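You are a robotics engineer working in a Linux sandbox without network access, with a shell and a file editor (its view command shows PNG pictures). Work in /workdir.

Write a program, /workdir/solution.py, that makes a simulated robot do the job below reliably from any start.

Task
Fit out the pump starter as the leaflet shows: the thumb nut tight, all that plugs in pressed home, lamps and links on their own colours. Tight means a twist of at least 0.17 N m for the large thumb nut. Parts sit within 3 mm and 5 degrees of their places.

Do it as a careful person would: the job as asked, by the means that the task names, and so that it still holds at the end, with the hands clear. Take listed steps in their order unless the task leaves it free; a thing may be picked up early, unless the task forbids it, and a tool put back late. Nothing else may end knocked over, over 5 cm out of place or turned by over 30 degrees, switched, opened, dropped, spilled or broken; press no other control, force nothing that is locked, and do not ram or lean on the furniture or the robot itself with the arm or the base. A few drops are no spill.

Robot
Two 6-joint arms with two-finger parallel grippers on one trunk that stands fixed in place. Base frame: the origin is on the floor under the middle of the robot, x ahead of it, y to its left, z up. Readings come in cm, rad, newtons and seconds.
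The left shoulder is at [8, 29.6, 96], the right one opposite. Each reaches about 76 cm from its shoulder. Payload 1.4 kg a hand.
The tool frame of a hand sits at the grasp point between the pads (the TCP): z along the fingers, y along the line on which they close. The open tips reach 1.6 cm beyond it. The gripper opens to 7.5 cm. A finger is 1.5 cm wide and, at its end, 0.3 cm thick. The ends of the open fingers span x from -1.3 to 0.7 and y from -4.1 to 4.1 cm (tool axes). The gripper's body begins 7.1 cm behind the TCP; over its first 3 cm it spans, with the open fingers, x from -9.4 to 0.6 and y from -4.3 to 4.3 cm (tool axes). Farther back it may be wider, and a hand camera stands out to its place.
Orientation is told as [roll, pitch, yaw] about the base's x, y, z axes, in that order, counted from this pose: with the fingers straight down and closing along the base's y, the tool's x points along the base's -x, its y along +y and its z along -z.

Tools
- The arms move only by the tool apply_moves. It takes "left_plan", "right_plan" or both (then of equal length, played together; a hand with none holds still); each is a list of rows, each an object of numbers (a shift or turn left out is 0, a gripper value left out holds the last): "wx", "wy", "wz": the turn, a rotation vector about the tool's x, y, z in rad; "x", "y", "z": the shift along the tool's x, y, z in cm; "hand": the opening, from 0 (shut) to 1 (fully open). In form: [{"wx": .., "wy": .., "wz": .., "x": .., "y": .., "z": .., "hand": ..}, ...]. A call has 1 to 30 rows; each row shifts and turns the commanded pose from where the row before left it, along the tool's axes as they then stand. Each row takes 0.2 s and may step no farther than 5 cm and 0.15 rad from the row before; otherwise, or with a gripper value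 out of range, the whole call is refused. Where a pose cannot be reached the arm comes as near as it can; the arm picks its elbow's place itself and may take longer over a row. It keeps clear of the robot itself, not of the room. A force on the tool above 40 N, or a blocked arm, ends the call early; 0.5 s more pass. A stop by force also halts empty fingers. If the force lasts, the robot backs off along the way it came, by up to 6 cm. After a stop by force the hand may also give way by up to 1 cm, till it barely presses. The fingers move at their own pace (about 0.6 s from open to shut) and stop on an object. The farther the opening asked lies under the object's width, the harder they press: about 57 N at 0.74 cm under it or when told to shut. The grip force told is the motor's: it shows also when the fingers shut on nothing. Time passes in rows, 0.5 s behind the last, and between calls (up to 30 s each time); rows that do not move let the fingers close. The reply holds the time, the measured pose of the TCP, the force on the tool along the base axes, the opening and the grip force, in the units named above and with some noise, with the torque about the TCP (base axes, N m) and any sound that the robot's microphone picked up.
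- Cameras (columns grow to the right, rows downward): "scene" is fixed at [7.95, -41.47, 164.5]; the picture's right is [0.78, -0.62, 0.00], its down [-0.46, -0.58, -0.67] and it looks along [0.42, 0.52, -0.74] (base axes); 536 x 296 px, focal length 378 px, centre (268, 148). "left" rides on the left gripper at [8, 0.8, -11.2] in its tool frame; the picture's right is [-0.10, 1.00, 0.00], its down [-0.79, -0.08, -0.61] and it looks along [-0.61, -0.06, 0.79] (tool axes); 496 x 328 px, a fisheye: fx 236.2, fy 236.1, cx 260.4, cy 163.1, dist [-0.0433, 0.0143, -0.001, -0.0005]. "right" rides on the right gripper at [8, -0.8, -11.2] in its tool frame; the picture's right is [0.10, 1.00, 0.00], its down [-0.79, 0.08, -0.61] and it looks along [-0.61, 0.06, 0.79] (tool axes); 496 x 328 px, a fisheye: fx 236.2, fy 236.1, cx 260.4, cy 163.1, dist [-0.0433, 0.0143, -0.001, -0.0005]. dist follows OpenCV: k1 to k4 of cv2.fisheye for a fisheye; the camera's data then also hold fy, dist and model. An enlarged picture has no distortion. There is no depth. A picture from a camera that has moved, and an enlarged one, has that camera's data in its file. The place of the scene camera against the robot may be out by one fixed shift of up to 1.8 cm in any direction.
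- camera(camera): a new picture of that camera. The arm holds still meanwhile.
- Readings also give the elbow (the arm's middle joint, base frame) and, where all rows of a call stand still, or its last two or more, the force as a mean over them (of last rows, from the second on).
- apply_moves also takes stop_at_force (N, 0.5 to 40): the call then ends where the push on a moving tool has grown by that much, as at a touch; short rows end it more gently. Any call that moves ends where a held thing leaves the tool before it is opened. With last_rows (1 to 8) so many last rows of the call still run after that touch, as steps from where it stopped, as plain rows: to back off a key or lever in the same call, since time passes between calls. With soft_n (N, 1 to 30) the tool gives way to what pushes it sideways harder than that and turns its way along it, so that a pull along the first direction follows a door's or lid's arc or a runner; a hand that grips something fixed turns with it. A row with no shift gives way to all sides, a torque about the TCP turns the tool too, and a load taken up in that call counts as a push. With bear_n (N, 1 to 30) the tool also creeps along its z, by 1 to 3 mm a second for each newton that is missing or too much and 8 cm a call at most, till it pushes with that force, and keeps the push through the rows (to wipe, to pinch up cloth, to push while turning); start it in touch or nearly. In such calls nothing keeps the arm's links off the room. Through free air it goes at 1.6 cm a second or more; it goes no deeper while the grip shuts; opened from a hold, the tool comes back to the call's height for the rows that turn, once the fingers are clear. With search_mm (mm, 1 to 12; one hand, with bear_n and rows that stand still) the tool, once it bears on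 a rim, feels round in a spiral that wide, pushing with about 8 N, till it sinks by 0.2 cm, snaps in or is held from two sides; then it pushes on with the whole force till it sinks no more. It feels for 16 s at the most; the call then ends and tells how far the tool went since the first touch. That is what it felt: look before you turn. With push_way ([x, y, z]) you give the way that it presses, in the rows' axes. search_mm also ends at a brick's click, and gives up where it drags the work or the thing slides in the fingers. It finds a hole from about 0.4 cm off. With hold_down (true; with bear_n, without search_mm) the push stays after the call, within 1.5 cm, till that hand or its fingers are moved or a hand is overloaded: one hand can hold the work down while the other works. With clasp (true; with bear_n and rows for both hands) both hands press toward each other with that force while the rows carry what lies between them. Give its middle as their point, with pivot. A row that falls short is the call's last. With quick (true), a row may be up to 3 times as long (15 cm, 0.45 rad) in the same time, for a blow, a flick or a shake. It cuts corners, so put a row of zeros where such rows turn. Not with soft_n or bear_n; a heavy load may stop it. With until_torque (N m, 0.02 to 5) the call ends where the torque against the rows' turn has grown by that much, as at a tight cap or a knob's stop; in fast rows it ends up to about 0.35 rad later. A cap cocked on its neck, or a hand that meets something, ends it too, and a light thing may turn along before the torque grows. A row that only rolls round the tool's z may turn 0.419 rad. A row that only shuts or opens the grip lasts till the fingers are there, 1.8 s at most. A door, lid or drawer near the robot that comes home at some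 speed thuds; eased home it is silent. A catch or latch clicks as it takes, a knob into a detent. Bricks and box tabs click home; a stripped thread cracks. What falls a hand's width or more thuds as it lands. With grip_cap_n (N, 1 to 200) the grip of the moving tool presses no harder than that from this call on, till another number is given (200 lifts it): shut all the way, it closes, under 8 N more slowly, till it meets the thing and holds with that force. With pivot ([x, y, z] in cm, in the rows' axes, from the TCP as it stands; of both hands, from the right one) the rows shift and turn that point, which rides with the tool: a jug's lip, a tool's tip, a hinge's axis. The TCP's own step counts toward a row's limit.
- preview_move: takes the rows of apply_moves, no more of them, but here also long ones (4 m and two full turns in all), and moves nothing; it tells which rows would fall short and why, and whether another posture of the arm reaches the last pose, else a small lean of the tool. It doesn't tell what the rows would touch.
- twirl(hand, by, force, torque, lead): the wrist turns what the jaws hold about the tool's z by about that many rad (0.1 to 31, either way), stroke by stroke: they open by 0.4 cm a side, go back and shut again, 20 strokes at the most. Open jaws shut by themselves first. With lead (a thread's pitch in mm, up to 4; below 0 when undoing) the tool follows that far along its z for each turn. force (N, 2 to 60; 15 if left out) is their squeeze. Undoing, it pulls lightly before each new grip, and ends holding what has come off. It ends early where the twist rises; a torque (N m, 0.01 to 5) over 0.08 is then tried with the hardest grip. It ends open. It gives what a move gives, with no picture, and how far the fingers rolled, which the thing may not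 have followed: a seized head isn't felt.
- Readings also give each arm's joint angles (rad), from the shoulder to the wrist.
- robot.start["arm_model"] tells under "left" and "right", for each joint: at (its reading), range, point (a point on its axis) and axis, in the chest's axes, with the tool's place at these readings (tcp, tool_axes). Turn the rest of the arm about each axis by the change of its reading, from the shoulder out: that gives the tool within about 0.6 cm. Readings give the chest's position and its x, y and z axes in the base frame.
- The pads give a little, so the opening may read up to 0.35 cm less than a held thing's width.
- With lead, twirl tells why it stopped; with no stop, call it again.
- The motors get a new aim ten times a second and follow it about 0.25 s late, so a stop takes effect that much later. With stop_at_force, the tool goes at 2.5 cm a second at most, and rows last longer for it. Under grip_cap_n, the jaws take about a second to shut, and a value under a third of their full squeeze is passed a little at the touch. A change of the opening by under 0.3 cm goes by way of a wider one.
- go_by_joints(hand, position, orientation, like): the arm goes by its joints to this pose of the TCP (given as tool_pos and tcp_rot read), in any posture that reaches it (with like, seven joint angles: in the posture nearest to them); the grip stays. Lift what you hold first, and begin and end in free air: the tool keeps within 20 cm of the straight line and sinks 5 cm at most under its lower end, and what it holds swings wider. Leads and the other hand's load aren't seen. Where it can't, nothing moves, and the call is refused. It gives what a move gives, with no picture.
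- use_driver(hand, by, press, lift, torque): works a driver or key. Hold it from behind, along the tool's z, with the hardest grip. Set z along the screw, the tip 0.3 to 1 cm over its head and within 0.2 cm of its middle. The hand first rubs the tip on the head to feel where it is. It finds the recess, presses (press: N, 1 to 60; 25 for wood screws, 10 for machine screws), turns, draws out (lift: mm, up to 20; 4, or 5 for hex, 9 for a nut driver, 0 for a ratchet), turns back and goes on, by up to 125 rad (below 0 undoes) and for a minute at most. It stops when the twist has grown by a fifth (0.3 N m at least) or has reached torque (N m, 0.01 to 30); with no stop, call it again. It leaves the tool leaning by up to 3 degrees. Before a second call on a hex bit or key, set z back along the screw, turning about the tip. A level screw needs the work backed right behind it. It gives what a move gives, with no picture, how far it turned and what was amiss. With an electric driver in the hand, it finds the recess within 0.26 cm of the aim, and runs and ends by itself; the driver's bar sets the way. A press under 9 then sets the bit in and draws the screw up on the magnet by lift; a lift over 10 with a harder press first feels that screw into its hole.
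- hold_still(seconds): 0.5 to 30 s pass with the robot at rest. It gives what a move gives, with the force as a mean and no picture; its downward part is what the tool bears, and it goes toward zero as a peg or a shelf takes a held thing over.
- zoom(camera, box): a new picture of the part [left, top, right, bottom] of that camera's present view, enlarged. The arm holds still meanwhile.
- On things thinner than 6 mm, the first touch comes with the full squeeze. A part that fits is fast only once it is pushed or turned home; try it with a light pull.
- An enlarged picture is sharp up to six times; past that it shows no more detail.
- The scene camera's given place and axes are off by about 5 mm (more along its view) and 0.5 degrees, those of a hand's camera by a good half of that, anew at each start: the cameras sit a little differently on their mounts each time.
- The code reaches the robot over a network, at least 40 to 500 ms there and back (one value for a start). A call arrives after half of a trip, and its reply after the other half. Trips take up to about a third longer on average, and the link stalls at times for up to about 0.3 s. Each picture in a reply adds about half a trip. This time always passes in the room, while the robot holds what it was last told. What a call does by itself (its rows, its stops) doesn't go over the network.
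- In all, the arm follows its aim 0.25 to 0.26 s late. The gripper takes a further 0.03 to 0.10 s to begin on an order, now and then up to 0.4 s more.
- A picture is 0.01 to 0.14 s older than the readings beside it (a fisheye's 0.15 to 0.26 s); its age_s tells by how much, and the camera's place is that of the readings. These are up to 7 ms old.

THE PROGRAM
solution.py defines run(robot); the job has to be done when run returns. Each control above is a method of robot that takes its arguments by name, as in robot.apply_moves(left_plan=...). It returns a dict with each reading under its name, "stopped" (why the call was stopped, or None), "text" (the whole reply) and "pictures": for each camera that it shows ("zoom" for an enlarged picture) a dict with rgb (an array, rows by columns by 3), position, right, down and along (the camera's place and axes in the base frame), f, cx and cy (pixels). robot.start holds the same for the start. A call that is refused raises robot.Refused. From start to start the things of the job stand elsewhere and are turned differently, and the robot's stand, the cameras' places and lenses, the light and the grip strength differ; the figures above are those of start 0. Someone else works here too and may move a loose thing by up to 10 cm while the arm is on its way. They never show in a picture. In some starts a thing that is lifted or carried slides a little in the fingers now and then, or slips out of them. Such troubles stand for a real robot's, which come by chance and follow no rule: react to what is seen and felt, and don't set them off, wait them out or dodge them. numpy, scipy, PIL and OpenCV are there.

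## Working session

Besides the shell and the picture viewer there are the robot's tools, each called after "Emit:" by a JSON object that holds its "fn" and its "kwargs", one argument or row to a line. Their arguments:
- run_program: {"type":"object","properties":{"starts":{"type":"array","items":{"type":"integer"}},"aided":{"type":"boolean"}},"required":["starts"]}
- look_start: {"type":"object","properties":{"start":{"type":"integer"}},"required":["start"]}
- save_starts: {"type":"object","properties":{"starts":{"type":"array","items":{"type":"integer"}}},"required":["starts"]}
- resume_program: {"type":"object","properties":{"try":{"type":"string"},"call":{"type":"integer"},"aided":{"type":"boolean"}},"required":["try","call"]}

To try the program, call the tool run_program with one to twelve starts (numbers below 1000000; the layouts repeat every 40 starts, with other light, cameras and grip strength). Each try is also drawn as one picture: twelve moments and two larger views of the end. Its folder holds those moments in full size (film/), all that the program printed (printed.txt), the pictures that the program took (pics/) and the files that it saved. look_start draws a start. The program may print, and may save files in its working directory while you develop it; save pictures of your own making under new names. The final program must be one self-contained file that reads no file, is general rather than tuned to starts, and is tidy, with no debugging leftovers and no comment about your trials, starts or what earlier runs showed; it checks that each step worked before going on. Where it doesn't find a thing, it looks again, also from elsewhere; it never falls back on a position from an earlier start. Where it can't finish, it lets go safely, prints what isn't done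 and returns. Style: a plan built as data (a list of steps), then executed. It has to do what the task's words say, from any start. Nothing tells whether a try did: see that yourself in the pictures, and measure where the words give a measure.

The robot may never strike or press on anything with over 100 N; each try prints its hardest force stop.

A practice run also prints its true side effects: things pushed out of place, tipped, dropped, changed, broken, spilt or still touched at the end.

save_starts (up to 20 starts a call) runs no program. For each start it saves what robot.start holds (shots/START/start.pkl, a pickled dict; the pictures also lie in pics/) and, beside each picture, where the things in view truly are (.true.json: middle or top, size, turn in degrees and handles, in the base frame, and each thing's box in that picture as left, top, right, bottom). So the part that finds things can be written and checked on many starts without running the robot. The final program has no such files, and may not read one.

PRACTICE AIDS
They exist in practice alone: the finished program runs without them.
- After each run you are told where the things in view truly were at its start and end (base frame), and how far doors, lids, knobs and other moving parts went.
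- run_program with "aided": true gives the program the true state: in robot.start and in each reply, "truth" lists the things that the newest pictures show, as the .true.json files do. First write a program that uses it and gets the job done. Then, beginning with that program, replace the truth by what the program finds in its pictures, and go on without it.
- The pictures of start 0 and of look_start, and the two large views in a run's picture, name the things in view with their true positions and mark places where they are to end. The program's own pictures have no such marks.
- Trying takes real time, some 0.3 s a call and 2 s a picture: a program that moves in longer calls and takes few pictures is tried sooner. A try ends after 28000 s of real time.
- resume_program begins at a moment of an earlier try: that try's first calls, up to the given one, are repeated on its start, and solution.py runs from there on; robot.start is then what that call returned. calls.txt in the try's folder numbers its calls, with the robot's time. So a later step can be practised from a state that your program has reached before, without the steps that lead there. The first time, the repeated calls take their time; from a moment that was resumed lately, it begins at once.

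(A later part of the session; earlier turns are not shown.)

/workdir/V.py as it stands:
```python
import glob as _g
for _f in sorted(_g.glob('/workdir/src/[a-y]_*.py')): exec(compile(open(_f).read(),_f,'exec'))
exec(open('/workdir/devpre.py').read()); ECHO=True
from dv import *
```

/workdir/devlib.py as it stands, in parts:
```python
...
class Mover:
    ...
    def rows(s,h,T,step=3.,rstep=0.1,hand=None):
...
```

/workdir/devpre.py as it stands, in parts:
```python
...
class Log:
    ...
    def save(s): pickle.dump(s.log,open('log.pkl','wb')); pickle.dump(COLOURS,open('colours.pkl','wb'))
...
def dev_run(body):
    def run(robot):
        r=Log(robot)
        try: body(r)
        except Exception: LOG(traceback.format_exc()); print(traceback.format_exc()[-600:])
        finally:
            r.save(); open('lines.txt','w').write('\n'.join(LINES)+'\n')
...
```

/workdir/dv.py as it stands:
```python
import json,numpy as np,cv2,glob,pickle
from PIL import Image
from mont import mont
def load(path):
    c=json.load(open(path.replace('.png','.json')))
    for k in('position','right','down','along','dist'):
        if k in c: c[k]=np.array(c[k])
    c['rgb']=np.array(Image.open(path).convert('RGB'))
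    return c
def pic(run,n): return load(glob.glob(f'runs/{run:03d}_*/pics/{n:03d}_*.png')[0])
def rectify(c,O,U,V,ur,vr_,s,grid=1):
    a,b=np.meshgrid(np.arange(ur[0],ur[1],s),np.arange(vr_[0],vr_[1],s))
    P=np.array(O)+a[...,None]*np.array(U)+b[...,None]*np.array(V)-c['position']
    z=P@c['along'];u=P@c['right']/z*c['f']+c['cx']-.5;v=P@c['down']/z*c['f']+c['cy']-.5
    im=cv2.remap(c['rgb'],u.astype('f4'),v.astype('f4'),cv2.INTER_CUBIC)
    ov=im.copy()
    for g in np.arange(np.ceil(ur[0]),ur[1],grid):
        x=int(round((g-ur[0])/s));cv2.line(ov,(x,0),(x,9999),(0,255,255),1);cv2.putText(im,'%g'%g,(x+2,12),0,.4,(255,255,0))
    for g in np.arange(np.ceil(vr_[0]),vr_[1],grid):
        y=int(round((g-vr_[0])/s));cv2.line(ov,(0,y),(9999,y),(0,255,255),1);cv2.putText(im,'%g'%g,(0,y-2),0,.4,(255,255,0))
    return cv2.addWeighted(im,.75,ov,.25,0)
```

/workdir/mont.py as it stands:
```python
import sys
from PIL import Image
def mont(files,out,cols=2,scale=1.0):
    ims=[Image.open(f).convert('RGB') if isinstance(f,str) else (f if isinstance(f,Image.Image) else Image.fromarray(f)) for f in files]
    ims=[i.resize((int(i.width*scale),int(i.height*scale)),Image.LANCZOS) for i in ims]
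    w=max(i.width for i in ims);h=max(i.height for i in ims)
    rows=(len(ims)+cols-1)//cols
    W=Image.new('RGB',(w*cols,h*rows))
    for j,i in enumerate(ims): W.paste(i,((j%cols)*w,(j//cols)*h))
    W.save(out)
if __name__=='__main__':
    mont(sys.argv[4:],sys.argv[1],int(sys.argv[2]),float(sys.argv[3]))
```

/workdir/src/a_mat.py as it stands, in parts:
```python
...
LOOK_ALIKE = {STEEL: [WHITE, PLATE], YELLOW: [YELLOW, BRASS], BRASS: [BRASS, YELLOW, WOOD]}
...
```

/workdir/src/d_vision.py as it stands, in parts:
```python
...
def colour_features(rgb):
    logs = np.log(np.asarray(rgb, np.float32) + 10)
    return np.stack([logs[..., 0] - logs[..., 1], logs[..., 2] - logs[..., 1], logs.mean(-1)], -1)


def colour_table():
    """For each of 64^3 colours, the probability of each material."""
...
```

Emit:
{"fn": "run_program", "kwargs": {
  "starts": [1,3,7,11]
}}

```text
start 1: the program ran to its end; ended at 305 s after 238 calls; force stops 0; side effects: ps start is still touched; picture: runs/016_start1/film.png
truly, at the start (base frame, cm): start capacitor middle [59.9, 27.9, 77.6], turned -93.0 degrees; run capacitor middle [69.0, 26.8, 77.6], turned -87.0 degrees; capacitor strap middle [69.1, -15.7, 76.0], turned -108.0 degrees; fuse carrier middle [50.1, 34.4, 76.5], turned -86.0 degrees; plug-in relay middle [42.4, 33.8, 76.7], turned -86.0 degrees; fuse carrier middle [50.5, 28.8, 76.5], turned -86.0 degrees; plug-in relay middle [42.8, 28.2, 76.7], turned -86.0 degrees; red pilot lamp middle [47.1, -10.0, 76.3], turned -77.0 degrees; red link plug middle [42.3, -15.8, 76.2], turned -77.0 degrees; yellow pilot lamp middle [48.1, -14.3, 76.3], turned -77.0 degrees; yellow link plug middle [40.3, -6.8, 76.2], turned -77.0 degrees; green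 pilot lamp middle [46.2, -5.7, 76.3], turned -77.0 degrees; blue link plug middle [41.3, -11.3, 76.2], turned -77.0 degrees; large thumb nut middle [60.7, -16.1, 74.7], turned -85.0 degrees; brown mailer left front ear middle [41.8, -39.5, 74.1], turned to -0.0 degrees (shut 90.0, open 0.0); fuse block middle [46.7, 31.3, 74.7], turned -86.0 degrees
truly, at the end (base frame, cm): start capacitor middle [64.3, 16.2, 80.9], turned -146.0 degrees; run capacitor middle [65.1, 9.4, 78.8], turned -138.0 degrees; capacitor strap middle [69.1, -15.7, 76.0], turned -108.0 degrees; fuse carrier middle [50.1, 34.4, 76.5], turned -86.0 degrees; plug-in relay middle [42.4, 33.8, 76.7], turned -86.0 degrees; fuse carrier middle [50.5, 28.8, 76.5], turned -86.0 degrees; plug-in relay middle [42.8, 28.2, 76.7], turned -86.0 degrees; red pilot lamp middle [47.1, -10.0, 76.3], turned -77.0 degrees; red link plug middle [42.3, -15.8, 76.2], turned -77.0 degrees; yellow pilot lamp middle [48.1, -14.3, 76.3], turned -77.0 degrees; yellow link plug middle [40.3, -6.8, 76.2], turned -77.0 degrees; green pilot lamp middle [46.2, -5.7, 76.3], turned -77.0 degrees; blue link plug middle [41.3, -11.3, 76.2], turned -77.0 degrees; large thumb nut middle [60.7, -16.1, 74.7], turned -85.0 degrees; pump starter leaflet middle [85.9, 12.5, 87.3], turned -94.0 degrees; fuse block middle [46.7, 31.3, 74.7], turned -86.0 degrees
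truly, parts that move: brown mailer left front ear turns from 90 (shut) to 0 (open) degrees: -0 at the start, -0 to -0 on the way, -0 at the end; brown mailer left inner wall turns from 90 (shut) to 0 (open) degrees: 0 at the start, 0 to 0 on the way, 0 at the end
ack (most recent call last):
  File "solution.py", line 1787, in run
    try: body(r)
         ~~~~^^^
  File "solution.py", line 1798, in body
    f.install(f.things[name],Fitter.stand)
    ~~~~~~~~~^^^^^^^^^^^^^^^^^^^^^^^^^^^^^
  File "solution.py", line 1706, in install
    finish(self, part, place)
    ~~~~~~^^^^^^^^^^^^^^^^^^^
  File "solution.py", line 1682, in stand
    self.insert(part, place, (3, 6, 9))
    ~~~~~~~~~~~^^^^^^^^^^^^^^^^^^^^^^^^
  File "solution.py", line 1679, in insert
    raise Trouble("it does not go into its place")
<run_path>.Trouble: it does not go into its place

start 3: the program ran to its end; ended at 450 s after 300 calls; force stops 0; side effects: none; picture: runs/016_start3/film.png
truly, at the start (base frame, cm): start capacitor middle [74.2, 30.3, 77.6], turned -57.0 degrees; run capacitor middle [64.5, 24.3, 77.6], turned -66.0 degrees; capacitor strap middle [65.2, -10.3, 76.0], turned -85.0 degrees; fuse carrier middle [49.0, 33.3, 76.5], turned -104.0 degrees; plug-in relay middle [41.4, 35.2, 76.7], turned -104.0 degrees; fuse carrier middle [47.6, 27.8, 76.5], turned -104.0 degrees; plug-in relay middle [40.0, 29.8, 76.7], turned -104.0 degrees; red pilot lamp middle [51.0, -11.2, 76.3], turned -95.0 degrees; red link plug middle [44.7, -15.3, 76.2], turned -95.0 degrees; yellow pilot lamp middle [50.6, -15.6, 76.3], turned -95.0 degrees; yellow link plug middle [45.5, -6.1, 76.2], turned -95.0 degrees; green pilot lamp middle [51.4, -6.8, 76.3], turned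 -95.0 degrees; blue link plug middle [45.1, -10.7, 76.2], turned -95.0 degrees; large thumb nut middle [57.9, -14.5, 74.7], turned -52.0 degrees; brown mailer left front ear middle [41.8, -39.5, 74.1], turned to -0.0 degrees (shut 90.0, open 0.0); fuse block middle [44.8, 31.4, 74.7], turned -104.0 degrees
truly, at the end (base frame, cm): start capacitor middle [65.1, 15.8, 78.8], turned -97.0 degrees; run capacitor middle [65.1, 9.4, 78.8], turned -151.0 degrees; capacitor strap middle [59.8, 12.0, 76.7], turned -67.0 degrees; fuse carrier middle [49.0, 33.3, 76.5], turned -104.0 degrees; plug-in relay middle [41.4, 35.2, 76.7], turned -104.0 degrees; fuse carrier middle [47.6, 27.8, 76.5], turned -104.0 degrees; plug-in relay middle [40.0, 29.8, 76.7], turned -104.0 degrees; red pilot lamp middle [51.0, -11.2, 76.3], turned -95.0 degrees; red link plug middle [44.7, -15.3, 76.2], turned -95.0 degrees; yellow pilot lamp middle [50.6, -15.6, 76.3], turned -95.0 degrees; yellow link plug middle [45.5, -6.1, 76.2], turned -95.0 degrees; green pilot lamp middle [51.4, -6.8, 76.3], turned -95.0 degrees; blue link plug middle [45.1, -10.7, 76.2], turned -95.0 degrees; large thumb nut middle [57.9, -14.5, 74.7], turned -52.0 degrees; strap rest middle [65.2, -10.3, 74.8], turned -85.0 degrees; lamp block middle [48.1, -10.9, 74.7], turned -95.0 degrees
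truly, parts that move: brown mailer left front ear turns from 90 (shut) to 0 (open) degrees: -0 at the start, -0 to -0 on the way, -0 at the end; brown mailer left inner wall turns from 90 (shut) to 0 (open) degrees: 0 at the start, 0 to 0 on the way, 0 at the end
Traceback (most recent call last):
  File "solution.py", line 1787, in run
    try: body(r)
         ~~~~^^^
  File "solution.py", line 1800, in body
    f.install(f.things['thumb nut'],fin)
    ~~~~~~~~~^^^^^^^^^^^^^^^^^^^^^^^^^^^
  File "solution.py", line 1701, in install
    route, move = self.approach(part)
                  ~~~~~~~~~~~~~^^^^^^
  File "solution.py", line 1575, in approach
    raise Trouble("it does not stay in one place")
<run_path>.Trouble: it does not stay in one place

start 7: the program ran to its end; ended at 483 s after 365 calls; force stops 0; side effects: ps nut is still touched; picture: runs/016_start7/film.png
truly, at the start (base frame, cm): start capacitor middle [64.1, 33.6, 77.6], turned -103.0 degrees; run capacitor middle [62.0, 22.5, 77.6], turned -64.0 degrees; capacitor strap middle [70.0, -17.3, 76.0], turned -77.0 degrees; fuse carrier middle [52.1, 28.7, 76.5], turned -117.0 degrees; plug-in relay middle [45.1, 32.2, 76.7], turned -117.0 degrees; fuse carrier middle [49.6, 23.7, 76.5], turned -117.0 degrees; plug-in relay middle [42.6, 27.2, 76.7], turned -117.0 degrees; red pilot lamp middle [51.7, -15.4, 76.3], turned -95.0 degrees; red link plug middle [45.3, -19.5, 76.2], turned -95.0 degrees; yellow pilot lamp middle [51.3, -19.8, 76.3], turned -95.0 degrees; yellow link plug middle [46.1, -10.4, 76.2], turned -95.0 degrees; green pilot lamp middle [52.0, -11.1, 76.3], turned -95.0 degrees; blue link plug middle [45.7, -14.9, 76.2], turned -95.0 degrees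; large thumb nut middle [66.8, -6.7, 74.7], turned -70.0 degrees; fuse block middle [47.6, 27.8, 74.7], turned -117.0 degrees; lamp block middle [48.7, -15.2, 74.7], turned -95.0 degrees
truly, at the end (base frame, cm): start capacitor middle [65.1, 15.8, 78.8], turned -153.0 degrees; run capacitor middle [65.1, 9.4, 78.8], turned -157.0 degrees; capacitor strap middle [65.1, 12.6, 82.1], turned -90.0 degrees; fuse carrier middle [52.1, 28.7, 76.5], turned -117.0 degrees; plug-in relay middle [45.1, 32.2, 76.7], turned -117.0 degrees; fuse carrier middle [49.6, 23.7, 76.5], turned -117.0 degrees; plug-in relay middle [42.6, 27.2, 76.7], turned -117.0 degrees; red pilot lamp middle [51.7, -15.4, 76.3], turned -95.0 degrees; red link plug middle [45.3, -19.5, 76.2], turned -95.0 degrees; yellow pilot lamp middle [51.3, -19.8, 76.3], turned -95.0 degrees; yellow link plug middle [46.1, -10.4, 76.2], turned -95.0 degrees; green pilot lamp middle [52.0, -11.1, 76.3], turned -95.0 degrees; blue link plug middle [45.7, -14.9, 76.2], turned -95.0 degrees; large thumb nut middle [64.9, 12.8, 86.7], turned -74.0 degrees; pump starter leaflet middle [81.4, 13.4, 87.3], turned -93.0 degrees; fuse block middle [47.6, 27.8, 74.7], turned -117.0 degrees
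truly, parts that move: brown mailer left front ear turns from 90 (shut) to 0 (open) degrees: -0 at the start, -0 to -0 on the way, -0 at the end; brown mailer left inner wall turns from 90 (shut) to 0 (open) degrees: 0 at the start, 0 to 0 on the way, 0 at the end
Traceback (most recent call last):
  File "solution.py", line 1787, in run
    try: body(r)
         ~~~~^^^
  File "solution.py", line 1800, in body
    f.install(f.things['thumb nut'],fin)
    ~~~~~~~~~^^^^^^^^^^^^^^^^^^^^^^^^^^^
  File "solution.py", line 1706, in install
    finish(self, part, place)
    ~~~~~~^^^^^^^^^^^^^^^^^^^
  File "solution.py", line 1799, in fin
    def fin(f,part,place): CHECK(f,'nut'); raise Trouble('stop')
                                           ^^^^^^^^^^^^^^^^^^^^^
<run_path>.Trouble: stop

start 11: the program ran to its end; ended at 303 s after 209 calls; force stops 0; side effects: none; picture: runs/016_start11/film.png
truly, at the start (base frame, cm): start capacitor middle [75.8, 34.4, 77.6], turned -54.0 degrees; run capacitor middle [69.1, 24.8, 77.6], turned -85.0 degrees; capacitor strap middle [67.9, -13.7, 76.0], turned -90.0 degrees; fuse carrier middle [54.5, 37.9, 76.5], turned -93.0 degrees; plug-in relay middle [46.7, 38.3, 76.7], turned -93.0 degrees; fuse carrier middle [54.2, 32.3, 76.5], turned -93.0 degrees; plug-in relay middle [46.4, 32.7, 76.7], turned -93.0 degrees; red pilot lamp middle [47.0, -16.5, 76.3], turned -76.0 degrees; red link plug middle [42.3, -22.4, 76.2], turned -76.0 degrees; yellow pilot lamp middle [48.1, -20.8, 76.3], turned -76.0 degrees; yellow link plug middle [40.1, -13.5, 76.2], turned -76.0 degrees; green pilot lamp middle [46.0, -12.3, 76.3], turned -76.0 degrees; blue link plug middle [41.2, -17.9, 76.2], turned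 -76.0 degrees; large thumb nut middle [55.4, -16.1, 74.7], turned -67.0 degrees; brown mailer left front ear middle [41.8, -39.5, 74.1], turned to -0.0 degrees (shut 90.0, open 0.0); brown mailer front wall middle [41.7, -51.0, 74.1], turned to 0.0 degrees (shut 90.0, open 0.0)
truly, at the end (base frame, cm): start capacitor middle [65.1, 15.8, 78.8], turned -103.0 degrees; run capacitor middle [65.1, 9.4, 78.8], turned -148.0 degrees; capacitor strap middle [54.5, 6.5, 76.7], turned -90.0 degrees; fuse carrier middle [54.5, 37.9, 76.5], turned -93.0 degrees; plug-in relay middle [46.7, 38.3, 76.7], turned -93.0 degrees; fuse carrier middle [54.2, 32.3, 76.5], turned -93.0 degrees; plug-in relay middle [46.4, 32.7, 76.7], turned -93.0 degrees; red pilot lamp middle [47.0, -16.5, 76.3], turned -76.0 degrees; red link plug middle [42.3, -22.4, 76.2], turned -76.0 degrees; yellow pilot lamp middle [48.1, -20.8, 76.3], turned -76.0 degrees; yellow link plug middle [40.1, -13.5, 76.2], turned -76.0 degrees; green pilot lamp middle [46.0, -12.3, 76.3], turned -76.0 degrees; blue link plug middle [41.2, -17.9, 76.2], turned -76.0 degrees; large thumb nut middle [55.4, -16.1, 74.7], turned -67.0 degrees; strap rest middle [67.9, -13.7, 74.8], turned -90.0 degrees; lamp block middle [44.1, -17.2, 74.7], turned -76.0 degrees
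truly, parts that move: brown mailer left front ear turns from 90 (shut) to 0 (open) degrees: -0 at the start, -0 to -0 on the way, -0 at the end; brown mailer front wall turns from 90 (shut) to 0 (open) degrees: 0 at the start, 0 to 0 on the way, 0 at the end
Traceback (most recent call last):
  File "solution.py", line 1787, in run
    try: body(r)
         ~~~~^^^
  File "solution.py", line 1798, in body
    f.install(f.things[name],Fitter.stand)
    ~~~~~~~~~^^^^^^^^^^^^^^^^^^^^^^^^^^^^^
  File "solution.py", line 1702, in install
    self.take(part, move)
    ~~~~~~~~~^^^^^^^^^^^^
  File "solution.py", line 1599, in take
    raise Trouble("it is not where it was")
<run_path>.Trouble: it is not where it was
```

```bash
cd /workdir; sed -i 's/print(traceback.format_exc()\[-600:\])/print(traceback.format_exc().strip().split("\\n")[-1][-100:])/' devpre.py; for s in 1 3 7 11; do echo == $s; ./L 16 $s 'taking|cross|lined|lowered|press|\] at|confirm|closed|Trouble' | cut -c1-120 | grep -v "press [36]" ; done
```

```text
== 1
[34] taking run capacitor 8.779 left 5 [69.972 24.606 78.67 -.1 2.267 .046]
[38] taking run capacitor 8.808 left 5 [70.218 24.837 78.67 -.096 2.267 .045]
[48] closed 3.32 3.5 50.5 [-. .001 .012 -.003 . .]
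[65] cross .52 13 [.001 -.002 -.005 .003 .001 .001] ray [-.275 .863 .424]
[69] lined up [.138 -.065 .388 .003 -.001 -.003]
[73] lowered [.146 -.135 .066 -.002 -.002 -.004]
[74] press 2 [.14 -.097 .065 -.003 -.002 -.004] [2.1 -1.3 1.6] [-.02, -.04, .01]
[80] taking run capacitor 5.765 right 5 [43.741 7.464 79.204 -.36 2.07 .208]
[85] taking run capacitor 4.982 right 5 [43.579 7.301 79.204 -.361 2.07 .208]
[99] closed 3.38 3.5 50.9 [-.01 .001 .02 -. -. -.]
[116] cross .0 0 [. . . . -. .] ray [-.649 -.694 .311]
[117] lined up [.086 .099 1.987 .004 -.012 -.003]
[118] lowered [.155 .055 1.856 .003 -.007 -.]
[121] press 9 [-.188 .002 .038 .001 .007 .016] [-3.95 -2.23 8.93] [.01, -.09, .02]
[124] at [-.112 -.192 .1 -.004 .016 .014]
[129] confirm run capacitor .72 50 [-.03 -.07 .118 .025 -.018 .005]
[129] taking start capacitor 1.778 left 1 [61.01 26.83 78.67 .412 2.239 -.192]
[134] taking start capacitor 1.744 left 1 [60.723 26.631 78.67 -.181 2.263 .084]
[138] taking start capacitor 1.741 left 1 [60.676 26.428 78.67 -.173 2.264 .081]
[146] closed 3.92 4.0 50.8 [-.016 -.028 -.011 .002 -.001 -.005]
[166] cross .7 7 [-.005 .005 .001 -. -. .] ray [-.604 .653 .457]
[172] lined up [.07 .002 2.099 .003 .002 -.004]
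[176] lowered [.084 .027 1.718 .004 .004 -.003]
[179] press 9 [-.055 .129 1.552 .006 .001 -.001] [-3.3 . 6.3] [.15, -.05, -.02]
[182] at [.158 -.024 1.781 .002 -.008 -.002]
[189] cross .56 5 [-.012 .012 .002 -.001 -.001 .] ray [-.611 .654 .445]
[193] lined up [.056 -.069 2.15 -.002 -.002 -.001]
[197] lowered [-.138 -.024 1.935 -.002 .004 -.001]
[200] press 9 [-.566 .226 1.687 .004 .021 .003] [.2 -.7 6.2] [-.05, .05, .03]
[203] at [-.346 .182 1.848 .001 .015 .004]
[212] cross .5 6 [-.001 .001 -. -. -. -.] ray [-.611 .657 .441]
[213] lined up [.059 -.008 2.078 -.002 .002 -.002]
[215] lowered [.087 -.145 1.801 -.003 . -.003]
[218] press 9 [-.061 .048 1.59 .004 -.001 -.002] [.5 -.6 11.1] [.25, .0, .03]
[221] at [.288 -.037 1.784 -. -.018 -.001]
[230] cross .6 6 [-.002 .001 -. -. -. -.] ray [-.61 .653 .45]
[230] lined up [.064 .052 2.185 .002 -.004 -.001]
[231] lowered [-.075 .091 2.123 .002 .001 .001]
[234] press 9 [-.685 .249 1.679 .003 .023 .005] [.9 .1 5.9] [-.06, .02, -.04]
[237] at [-.612 .297 1.934 .001 .013 .006]
<run_path>.Trouble: it does not go into its place
== 3
[34] taking run capacitor 3.562 left 1 [64.831 23.702 79.551 -.256 2.082 .148]
[38] taking run capacitor 3.518 left 1 [64.425 23.506 79.551 -.258 2.082 .149]
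[47] closed 3.39 3.5 52.0 [.011 .019 .03 -.002 -.001 .004]
[64] cross .46 13 [.004 -.013 -.006 .002 .001 .] ray [-.284 .915 .285]
[66] lined up [-.01 .062 1.938 .005 .006 .002]
[68] lowered [.08 .015 1.776 .004 .002 .002]
[71] press 9 [-.267 .236 -.411 .006 .018 .006] [-6.4 .9 9.8] [-.11, .0, .04]
[74] at [-.152 .387 -.006 .115 .051 .001]
[80] confirm run capacitor .78 40 [.012 .032 .15 -.007 -.001 .001]
[80] taking start capacitor 2.135 left 1 [74.519 29.614 79.585 .002 2.182 -.001]
[84] taking start capacitor 2.172 left 1 [74.637 29.817 79.585 .002 2.182 -.001]
[95] closed 3.86 4.0 51.7 [-.021 -.029 -.029 . .001 -.]
[116] cross .12 2 [-.007 .008 . . . -.] ray [-.696 .659 .284]
[118] lined up [.037 -.01 2.08 -.001 .004 -.003]
[119] lowered [.18 -.122 1.94 -.001 -.003 -.002]
[122] press 9 [.061 -.024 -.198 .013 -.002 .01] [5.1 -1.4 1.6] [-.19, -.19, -.01]
[125] at [.338 -.244 .121 .007 -.017 .008]
[130] confirm start capacitor .31 16 [-.052 .005 -.404 -.005 -.026 -.003]
[130] taking strap 12.002 right 18 [64.683 -12.011 77.482 -1.197 1.909 .623]
[135] taking strap 11.775 right 18 [64.688 -11.723 77.585 -1.242 1.981 .579]
[153] closed 2.09 2.2 51.9 [-.019 .03 .01 .001 .001 -.]
[172] cross .0 0 [. -. . -. . -.] ray [-.843 -.501 .193]
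[184] lined up [.074 .045 .442 -.004 .003 .002]
[189] lowered [-.037 .063 -.019 -.005 .003 .003]
[190] press 2 [-.035 .052 .004 -.001 .001 .004] [1.7 1.8 -.3] [-.03, .03, -.01]
[195] taking strap 4.228 left 18 [56.791 10.138 77.99 -.691 2.815 -.597]
[200] taking strap 4.562 left 18 [57.151 10.108 77.99 -.703 2.811 -.595]
[211] closed 2.16 2.247 52.0 [-.282 .303 -.222 .008 .014 .004]
[231] cross .0 0 [-. -. . -. . -.] ray [-.405 -.55 .73]
[236] lined up [.097 -.024 2.246 -.006 -.007 -.002]
[238] lowered [-.078 .031 2.018 -.005 .002 -.001]
[241] press 9 [-1.033 .334 .84 .012 .038 -.006] [-1.2 .4 8.4] [-.03, -.13, .0]
[244] at [-.97 .643 .977 .024 .063 .014]
[251] cross .0 0 [-.001 -. .001 -. . -.] ray [-.435 -.524 .732]
[253] lined up [.039 .055 2.306 -. -.003 .001]
[257] lowered [-.167 .08 1.927 -. .004 .001]
[260] press 9 [-1.548 .664 -1.011 .025 .054 -.005] [-4.7 .4 8.2] [.21, -.1, .05]
[263] at [-1.447 .564 -.648 .071 .044 .011]
[268] confirm strap .32 35 [-.432 -.379 .296 -.037 -.003 .093]
[268] taking thumb nut 4.775 right 51 [57.817 -15.498 76.313 -2.016 -1.851 -.54]
[277] taking thumb nut 4.68 right 51 [57.667 -15.318 76.363 -2.076 -1.896 -.46]
[286] taking thumb nut 4.675 right 51 [57.671 -15.283 76.363 -2.075 -1.897 -.46]
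[295] taking thumb nut 4.681 right 51 [57.691 -15.274 76.363 -2.076 -1.896 -.46]
<run_path>.Trouble: it does not stay in one place
== 7
[34] taking run capacitor 3.566 left 1 [62.125 22.064 79.471 -.401 2.064 .231]
[38] taking run capacitor 3.483 left 1 [61.851 21.935 79.471 -.399 2.065 .23]
[57] closed 3.38 3.5 55.0 [.01 .01 -.009 .001 . .003]
[76] lined up [.097 -.116 2.198 -.009 . .]
[83] lowered [-.08 -.09 1.644 -.014 .012 -.003]
[86] press 9 [-.245 .442 -.33 .019 .006 .006] [-1.6 -.5 6.7] [-.09, -.02, -.03]
[89] at [-.262 .649 -.049 .13 .034 -.006]
[94] confirm run capacitor .69 35 [-.003 .038 .107 -.006 -.003 -.]
[94] taking start capacitor 1.417 left 1 [64.212 33.358 79.566 .067 2.355 -.028]
[98] taking start capacitor 1.417 left 1 [64.229 33.645 79.566 -.14 2.353 .058]
[118] closed 3.9 4.0 54.7 [.01 -.04 .01 . -. .002]
[140] lined up [-.019 -.049 2.116 -.002 .005 .001]
[145] lowered [-.09 .095 1.62 -.002 .005 .007]
[148] press 9 [-.097 .13 .343 .016 -.006 .003] [6.8 -1.4 .4] [-.14, -.14, .0]
[151] at [.034 -.012 .476 .029 -.022 .002]
[161] lined up [.093 -.01 2.191 .001 .003 -.005]
[162] lowered [-.135 .046 1.884 .002 .007 -.004]
[165] press 9 [-.376 .05 .37 .007 .003 .003] [8.4 -2.7 .2] [-.08, -.16, .01]
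[168] at [-.132 -.027 .601 .011 -.018 .005]
[181] lined up [.089 -.024 2.024 -.002 -.002 -.002]
[183] lowered [-.07 -.117 1.605 -.002 .007 -.002]
[186] press 9 [-.105 .048 -.076 .014 .009 .002] [2.7 -1.3 6.8] [.04, .01, -.06]
[189] at [.099 -.146 .259 . .001 -.004]
[195] confirm start capacitor .68 40 [.008 -.007 .444 -.004 -.006 .001]
[195] taking strap 14.809 right 17 [68.958 -18.644 77.401 -.8 2.063 .417]
[200] taking strap 14.756 right 17 [69.224 -18.671 77.401 -.989 1.998 .515]
[210] closed 2.12 2.2 55.3 [-.032 -.099 .032 -. -. .004]
[229] lined up [.037 .041 .266 .003 -.001 -.001]
[233] lowered [.081 .066 -.082 .002 -.004 -.002]
[234] press 2 [.114 .036 -.066 .002 -.009 .003] [1.9 1.9 3.6] [-.1, .13, .01]
[241] taking strap 4.489 left 17 [56.851 10.357 77.91 -.697 2.813 -.596]
[246] taking strap 5.487 left 17 [57.298 10.265 77.91 -.703 2.811 -.595]
[264] closed 2.17 2.247 55.1 [-.212 .31 -.204 . .006 .003]
[282] lined up [-.004 -.022 2.102 .001 .001 .001]
[283] lowered [-.16 .046 1.556 .005 .012 -.]
[286] press 9 [-.105 .075 -.233 .003 .012 .002] [2.23 -.84 11.3] [.08, .09, .03]
[289] at [.036 -.06 .12 -.001 .003 .003]
[295] confirm strap .93 79 [.016 -.05 .097 .002 -.001 .002]
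[295] taking thumb nut 6.915 right 43 [65.939 -6.928 76.032 .044 2.356 -.018]
[300] taking thumb nut 6.882 right 43 [65.941 -7.047 76.032 .043 2.356 -.018]
[309] closed 2.27 2.38 54.8 [-.001 .02 -.02 .003 .002 .003]
[330] lined up [.13 .121 .386 .003 -.001 -.001]
[334] lowered [.033 .202 .193 .009 .004 -.001]
[335] press 2 [.064 .187 .22 .007 .001 .002] [2.3 2. 3.4] [-.02, -.01, -.04]
[341] taking thumb nut 2.149 left 1 [44.715 2.191 76.694 1.04 2.836 -.045]
[346] taking thumb nut 2.189 left 1 [44.722 1.786 76.694 1.048 2.833 -.045]
[355] closed 2.28 2.38 54.8 [.05 -.01 -.011 . -.001 -.003]
<run_path>.Trouble: stop
== 11
[34] taking run capacitor 3.89 left 1 [69.645 24.335 78.801 .111 2.092 -.064]
[38] taking run capacitor 4.114 left 16 [69.781 24.248 78.801 .11 2.092 -.064]
[49] closed 3.38 3.5 59.8 [.011 .061 .101 -.001 . -.002]
[74] lined up [-.004 .001 2.014 .002 .003 -.002]
[79] lowered [-.107 .062 1.62 .004 .009 .002]
[82] press 9 [-.262 .352 -.158 .026 .006 .02] [-1.83 .26 7.01] [-.09, .05, .06]
[85] at [-.059 .216 .062 .023 -.012 .017]
[90] confirm run capacitor .69 36 [-.007 .03 .101 -.013 .002 .]
[90] taking start capacitor 3.601 left 1 [76.67 33.827 79.365 .025 2.007 -.016]
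[94] taking start capacitor 3.529 left 1 [76.531 33.938 79.365 .025 2.007 -.016]
[113] closed 3.87 4.0 60.0 [.011 .029 .04 .003 -. .002]
[138] lined up [.122 -.022 2. -.001 -.004 -.001]
[139] lowered [-.034 -.096 1.868 -.002 .005 -.]
[142] press 9 [-.196 .34 -.123 .03 .01 .016] [3.6 -1.3 5.] [-.12, -.14, .08]
[145] at [-.037 .062 .117 .025 -.004 .01]
[151] confirm start capacitor .57 28 [.021 -.007 -.348 .018 .019 .002]
[151] taking strap 13.969 right 15 [66.675 -15.238 76.835 -.945 2.106 .44]
[156] taking strap 13.721 right 15 [66.663 -15.15 76.835 -.942 2.107 .439]
[165] closed 2.08 2.2 59.6 [.07 -.042 .037 -. -.004 -.003]
[189] lined up [.088 .05 .474 .002 . .001]
[192] lowered [-.046 -.029 -.062 .002 .004 .]
[193] press 2 [-.062 -.051 -.093 .001 .007 .] [2.72 1.23 2.68] [-.07, .01, -.04]
[198] taking strap 5.655 left 15 [54.326 6.699 77.157 1.902 1.675 -.011]
[203] taking strap 5.249 left 15 [53.507 5.899 77.157 1.905 1.672 -.013]
<run_path>.Trouble: it is not where it was
```

```bash
cd /workdir; for s in 1 3 7 11; do ./L 16 $s 'overview' | head -4; done; ls runs/016_start3/*overview* runs/016_start3/*cross*| tr '\n' ' '; python mont.py v/a.png 3 0.85 $(ls runs/016_start3/*overview* | sed -n '1p;2p;5p') runs/016_start1/fit_0166_cross.jpg runs/016_start3/fit_0064_cross.jpg $(ls runs/016_start7/*overview* | sed -n '2p')
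```

```text
[33] overview .63 119 [1.122 2.406 .392 -.01 -.004 .077]
[34] overview .69 225 [-.029 -.095 .097 .011 .001 .018]
[65] overview .67 209 [-.004 . -. . -. .]
[116] overview .55 131 [.02 -.008 .006 . . .]
[33] overview .87 172 [.058 -.485 .965 -.004 -.002 .005]
[34] overview .93 336 [-.064 -.035 .21 .001 -.001 .001]
[64] overview .95 252 [-.003 .001 .002 . . -.]
[116] overview .93 309 [.003 -.002 .005 . . -.]
[33] overview .41 62 [.811 .452 .114 .002 -.002 .005]
[34] overview .39 109 [.56 .087 .479 .002 -.002 .005]
[76] overview .13 29 [.003 -.002 . . . .]
[134] overview .11 29 [.003 -.002 . . -. .]
[33] overview .1 5 [.027 .375 .752 .002 -.001 .001]
[34] overview .08 6 [.038 .022 .051 -.001 -.001 .001]
[63] overview .0 0 [-. -. -. . -. -.]
[128] overview .04 3 [. -. -. -. -. .]
runs/016_start3/fit_0033_overview.jpg runs/016_start3/fit_0034_overview.jpg runs/016_start3/fit_0064_cross.jpg runs/016_start3/fit_0064_overview.jpg runs/016_start3/fit_0116_cross.jpg runs/016_start3/fit_0116_overview.jpg runs/016_start3/fit_0172_cross.jpg runs/016_start3/fit_0172_overview.jpg runs/016_start3/fit_0231_cross.jpg runs/016_start3/fit_0231_overview.jpg runs/016_start3/fit_0251_cross.jpg runs/016_start3/fit_0251_overview.jpg 
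```

View /workdir/v/a.png

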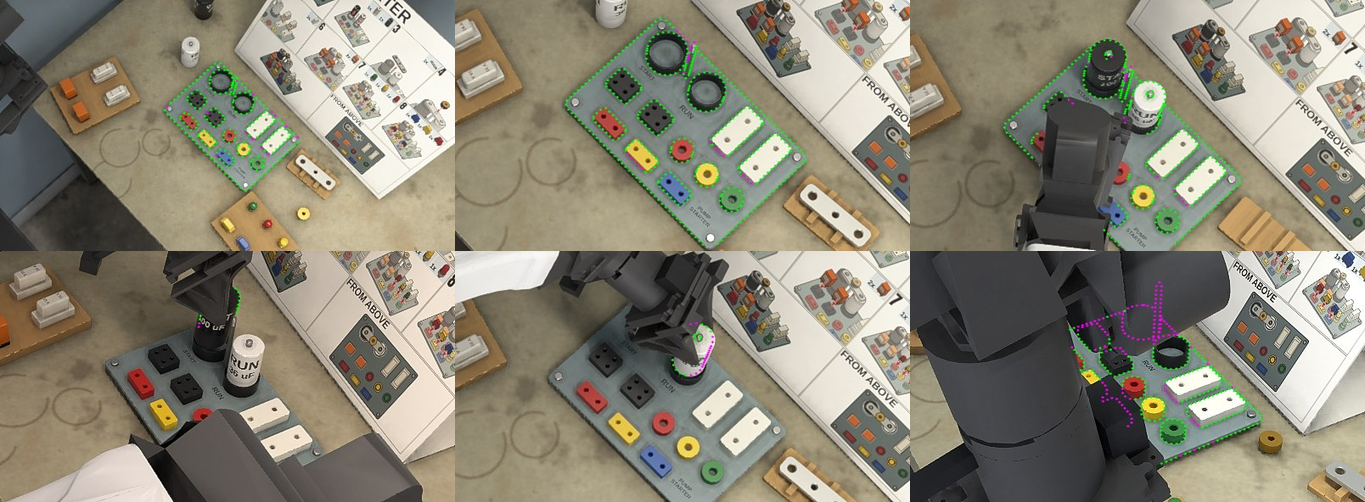

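```bash
cd /workdir; ./L 16 3 | sed -n '/^.200/,/^.244/p' | grep -v overview| cut -c1-130; ./L 16 11 | tail -8| cut -c1-130; ./L 16 3 | tail -12 | cut -c1-130; python mont.py v/a.png 3 0.8 runs/016_start3/fit_0207_strap.jpg runs/016_start3/fit_0230_grip.jpg runs/016_start3/fit_0244_grip.jpg $(ls runs/016_start11/*strap.jpg | tail -3) 2>&1 | tail -1; ls runs/016_start3/fit_02* | tr '\n' ' ' | sed 's/runs.016_start3.//g'
```

```text
[200] track left board .89 260 [-.024 -.097 .061 -.003 -.004 .]
[200] track left strap .8 40 [.364 -.028 -.118 -.002 .005 .008]
[200] track left strap rest .92 24 [-.04 .034 .106 -.005 -.007 -.007]
[200] taking strap 4.562 left 18 [57.151 10.108 77.99 -.703 2.811 -.595]
[205] track left strap .7 28 [.752 -.223 -1.191 . .011 -.011]
[210] settled [-.512 .076 -.053 -.002 .021 -.001]
[211] closed 2.16 2.247 52.0 [-.282 .303 -.222 .008 .014 .004]
[212] swing [.01 .02 .05]
[213] swing [. .02 .08]
[214] swing [. .03 .09]
[215] swing [.02 .01 .14]
[216] swing [.02 .01 .15]
[217] lifted [2.585 -.573 4.039 -.02 -.114 .003]
[219] grip strap [.47 .48 .5 .58] 104 [.397 .059 -.719 -.008 -.061 -.001]
[219] CHECK held 219
[219] placing 0 2.107 18
[219] path left 3 .74
[222] track left board .94 250 [.082 -.022 .029 .006 -.002 .001]
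[222] grip strap [.46 .58 .52 .64] 45 [-.226 .071 .763 -.019 .019 -.001]
[222] placing 0 .919 18
[222] path left 1 .55
[225] track left board .93 238 [.047 .002 .102 .002 .001 .]
[225] grip strap [.68 .64 .62 .68] 50 [.014 .007 .014 -.002 -.017 -.002]
[229] track left board .94 243 [.049 .104 .045 .002 -.001 .002]
[230] grip strap [.59 .59 .59 .59] 101 [.082 -.002 -.037 .002 -.016 .004]
[231] cross .0 0 [-. -. . -. . -.] ray [-.405 -.55 .73]
[236] lined up [.097 -.024 2.246 -.006 -.007 -.002]
[237] swing [-.05 . -.16]
[238] swing [-.16 .05 -.23]
[238] lowered [-.078 .031 2.018 -.005 .002 -.001]
[239] press 3 [-1.141 .42 1.162 .013 .045 -.001] [-5.7 1.2 .2] [-.01, -.09, .02]
[240] press 6 [-.947 .372 .998 .011 .035 -.003] [3.1 -.2 6.1] [.03, -.04, .08]
[241] press 9 [-1.033 .334 .84 .012 .038 -.006] [-1.2 .4 8.4] [-.03, -.13, .0]
[244] track left board .9 237 [.005 .095 -.015 .002 -.003 .002]
[199] path left 1 1.05
[203] track left board .93 229 [-.087 -.151 -.038 -.003 .005 -.001]
[203] track left strap .68 28 [-.823 -.801 -.899 -. -.001 -.004]
[203] taking strap 5.249 left 15 [53.507 5.899 77.157 1.905 1.672 -.013]
[209] track left strap .48 51 [-.203 -.233 .237 -.009 . .002]
[209] track left strap .5 57 [-.241 .726 .757 .005 -. .004]
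[209] Traceback (most recent call last):
<run_path>.Trouble: it is not where it was
[295] track left strap rest 1.0 23 [.081 .049 .08 -.005 -.006 -.012]
[295] search left thumb nut [(1.21, .93, 13, [57.8, -14.8, 74.3]), (.51, .4, 4, [78.2, 5.5, 74.3])]
[295] taking thumb nut 4.681 right 51 [57.691 -15.274 76.363 -2.076 -1.896 -.46]
[295] path left 1 .55
[296] path right 1 1.07
[300] track right lamp block .94 155 [-.001 -.011 -.019 -.003 .001 -.001]
[300] track right strap rest .87 54 [-.076 -.095 -.025 -.008 -.014 .014]
[300] track right thumb nut .24 6 [-.056 -.036 -.035 -.001 -.001 .002]
[300] track right thumb nut .16 4 [.499 -.731 -.013 -. -. -.]
[300] search right thumb nut []
[300] Traceback (most recent call last):
<run_path>.Trouble: it does not stay in one place
FileNotFoundError: [Errno 2] No such file or directory: 'runs/016_start3/fit_0207_strap.jpg'
fit_0200_board.jpg fit_0200_strap.jpg fit_0200_strap_rest.jpg fit_0205_strap.jpg fit_0219_grip.jpg fit_0222_board.jpg fit_0222_grip.jpg fit_0225_board.jpg fit_0225_grip.jpg fit_0229_board.jpg fit_0230_grip.jpg fit_0231_cross.jpg fit_0231_overview.jpg fit_0244_board.jpg fit_0244_grip.jpg fit_0249_board.jpg fit_0250_grip.jpg fit_0251_cross.jpg fit_0251_overview.jpg fit_0263_board.jpg fit_0263_grip.jpg fit_0268_board.jpg fit_0268_confirm.jpg fit_0273_lamp_block.jpg fit_0273_strap_rest.jpg fit_0273_thumb_nut.jpg fit_0277_board.jpg fit_0277_fuse_block.jpg fit_0277_strap_rest.jpg fit_0277_thumb_nut.jpg fit_0282_lamp_block.jpg fit_0282_strap_rest.jpg fit_0282_thumb_nut.jpg fit_0286_board.jpg fit_0286_fuse_block.jpg fit_0286_strap_rest.jpg fit_0286_thumb_nut.jpg fit_0291_lamp_block.jpg fit_0291_strap_rest.jpg fit_0291_thumb_nut.jpg fit_0295_board.jpg fit_0295_fuse_block.jpg fit_0295_strap_rest.jpg fit_0295_thumb_nut.jpg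 
```

```bash
cd /workdir; python mont.py v/a.png 4 0.7 runs/016_start3/fit_0200_strap.jpg runs/016_start3/fit_0205_strap.jpg runs/016_start3/fit_0230_grip.jpg runs/016_start3/fit_0300_thumb_nut.jpg  $(ls runs/016_start11/*strap.jpg | tail -2) $(ls runs/016_start7/*grip.jpg | tail -1) runs/016_start1/fit_0189_grip.jpg 2>&1 | tail -1; ls runs/016_start1/*18*grip* 
```

```text
FileNotFoundError: [Errno 2] No such file or directory: 'runs/016_start1/fit_0189_grip.jpg'
runs/016_start1/fit_0182_grip.jpg
runs/016_start1/fit_0188_grip.jpg
```

```bash
cd /workdir; python mont.py v/a.png 4 0.7 runs/016_start3/fit_0200_strap.jpg runs/016_start3/fit_0205_strap.jpg runs/016_start3/fit_0230_grip.jpg runs/016_start3/fit_0300_thumb_nut.jpg  $(ls runs/016_start11/*strap.jpg | tail -2) $(ls runs/016_start7/*grip.jpg | tail -1) runs/016_start1/fit_0188_grip.jpg
```

```text
(no output)
```

View /workdir/v/a.png

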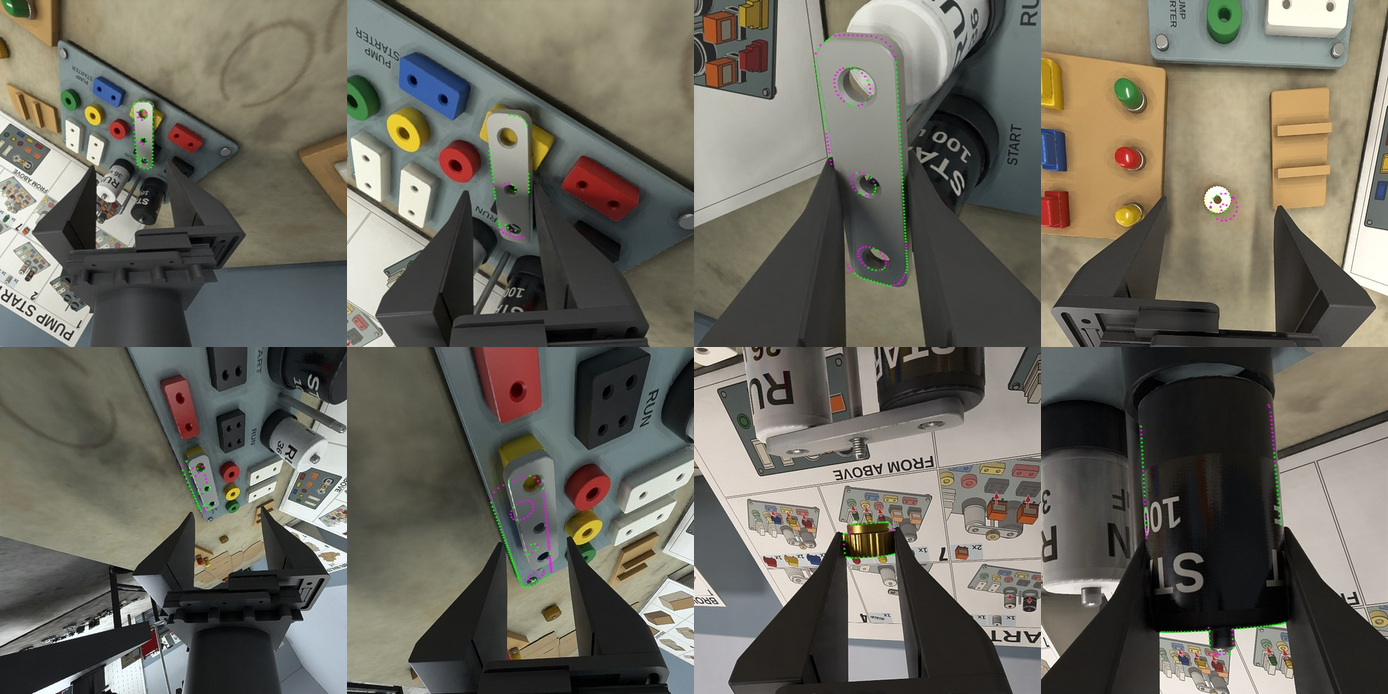

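```bash
cd /workdir; cat > t4.py <<'E'
from V import *
names='RED YELLOW GREEN BLUE ORANGE BLACK WHITE PLATE WOOD BRASS STEEL TABLE'.split()
T=colour_table(); rows=[]
D={}
for f in sorted(glob.glob('runs/016*/colours.pkl')):
    for n,c,idx in pickle.load(open(f,'rb')):
        if n not in('overview','cross'): D.setdefault(c,[]).append(idx)
for c,v in sorted(D.items()):
    idx=np.concatenate(v); rgb=np.c_[idx//4096,idx//64%64,idx%64]*4+1.5; F=colour_features(rgb)
    own=T[idx][:,LOOK_ALIKE.get(c,[c])].sum(1)
    print(names[c],len(idx),'ok %.2f'%(own>.3).mean(),'as',{names[k]:round(float(x),2) for k,x in enumerate(T[idx].mean(0)) if x>.04},*[np.percentile(F[:,k],[5,50,95]).round(2) for k in range(3)])
    s=rgb[np.random.permutation(len(rgb))[:900]]; s=s[np.argsort(s.sum(1))]; rows.append(cv2.resize(s[None].astype(np.uint8),(900,20),interpolation=cv2.INTER_NEAREST))
Image.fromarray(np.vstack(rows)).save('v/a.png')
E
OMP_NUM_THREADS=1 python t4.py
```

```text
RED 7125 ok 0.98 as {'RED': 0.98} [0.62 1.06 1.33] [-0.3  -0.07  0.  ] [3.5  4.2  4.82]
YELLOW 4374 ok 1.00 as {'YELLOW': 0.92, 'BRASS': 0.08} [0.13 0.18 0.28] [-1.62 -1.19 -0.79] [4.07 4.64 5.14]
GREEN 1056 ok 0.99 as {'GREEN': 0.99} [-0.76 -0.57 -0.38] [-0.74 -0.56 -0.41] [3.62 4.28 4.77]
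BLUE 2553 ok 1.00 as {'BLUE': 0.99} [-0.55 -0.37 -0.16] [0.32 0.48 0.56] [3.85 4.26 4.83]
ORANGE 838 ok 0.84 as {'ORANGE': 0.84, 'WHITE': 0.05, 'TABLE': 0.08} [0.09 0.6  0.72] [-1.11 -0.73 -0.15] [4.1  4.53 4.75]
BLACK 15282 ok 0.88 as {'BLACK': 0.79, 'WHITE': 0.08, 'PLATE': 0.09} [-0.16  0.    0.11] [-0.16  0.    0.03] [2.97 3.68 4.5 ]
WHITE 13884 ok 0.93 as {'BLACK': 0.05, 'WHITE': 0.86, 'PLATE': 0.04, 'TABLE': 0.05} [0.   0.03 0.07] [-0.13 -0.07 -0.02] [4.3  5.06 5.55]
PLATE 13525 ok 0.95 as {'WHITE': 0.06, 'PLATE': 0.9} [-0.11 -0.07 -0.03] [-0.06 -0.03  0.  ] [4.23 4.84 5.06]
WOOD 5474 ok 1.00 as {'WOOD': 0.99} [0.21 0.24 0.28] [-0.46 -0.41 -0.37] [4.39 4.82 5.03]
BRASS 902 ok 0.99 as {'WOOD': 0.09, 'BRASS': 0.86} [0.16 0.25 0.33] [-1.11 -0.82 -0.36] [3.71 4.11 4.8 ]
STEEL 4122 ok 0.96 as {'WHITE': 0.86, 'PLATE': 0.05, 'TABLE': 0.05} [0.   0.03 0.06] [-0.13 -0.07 -0.03] [4.36 4.9  5.3 ]
```

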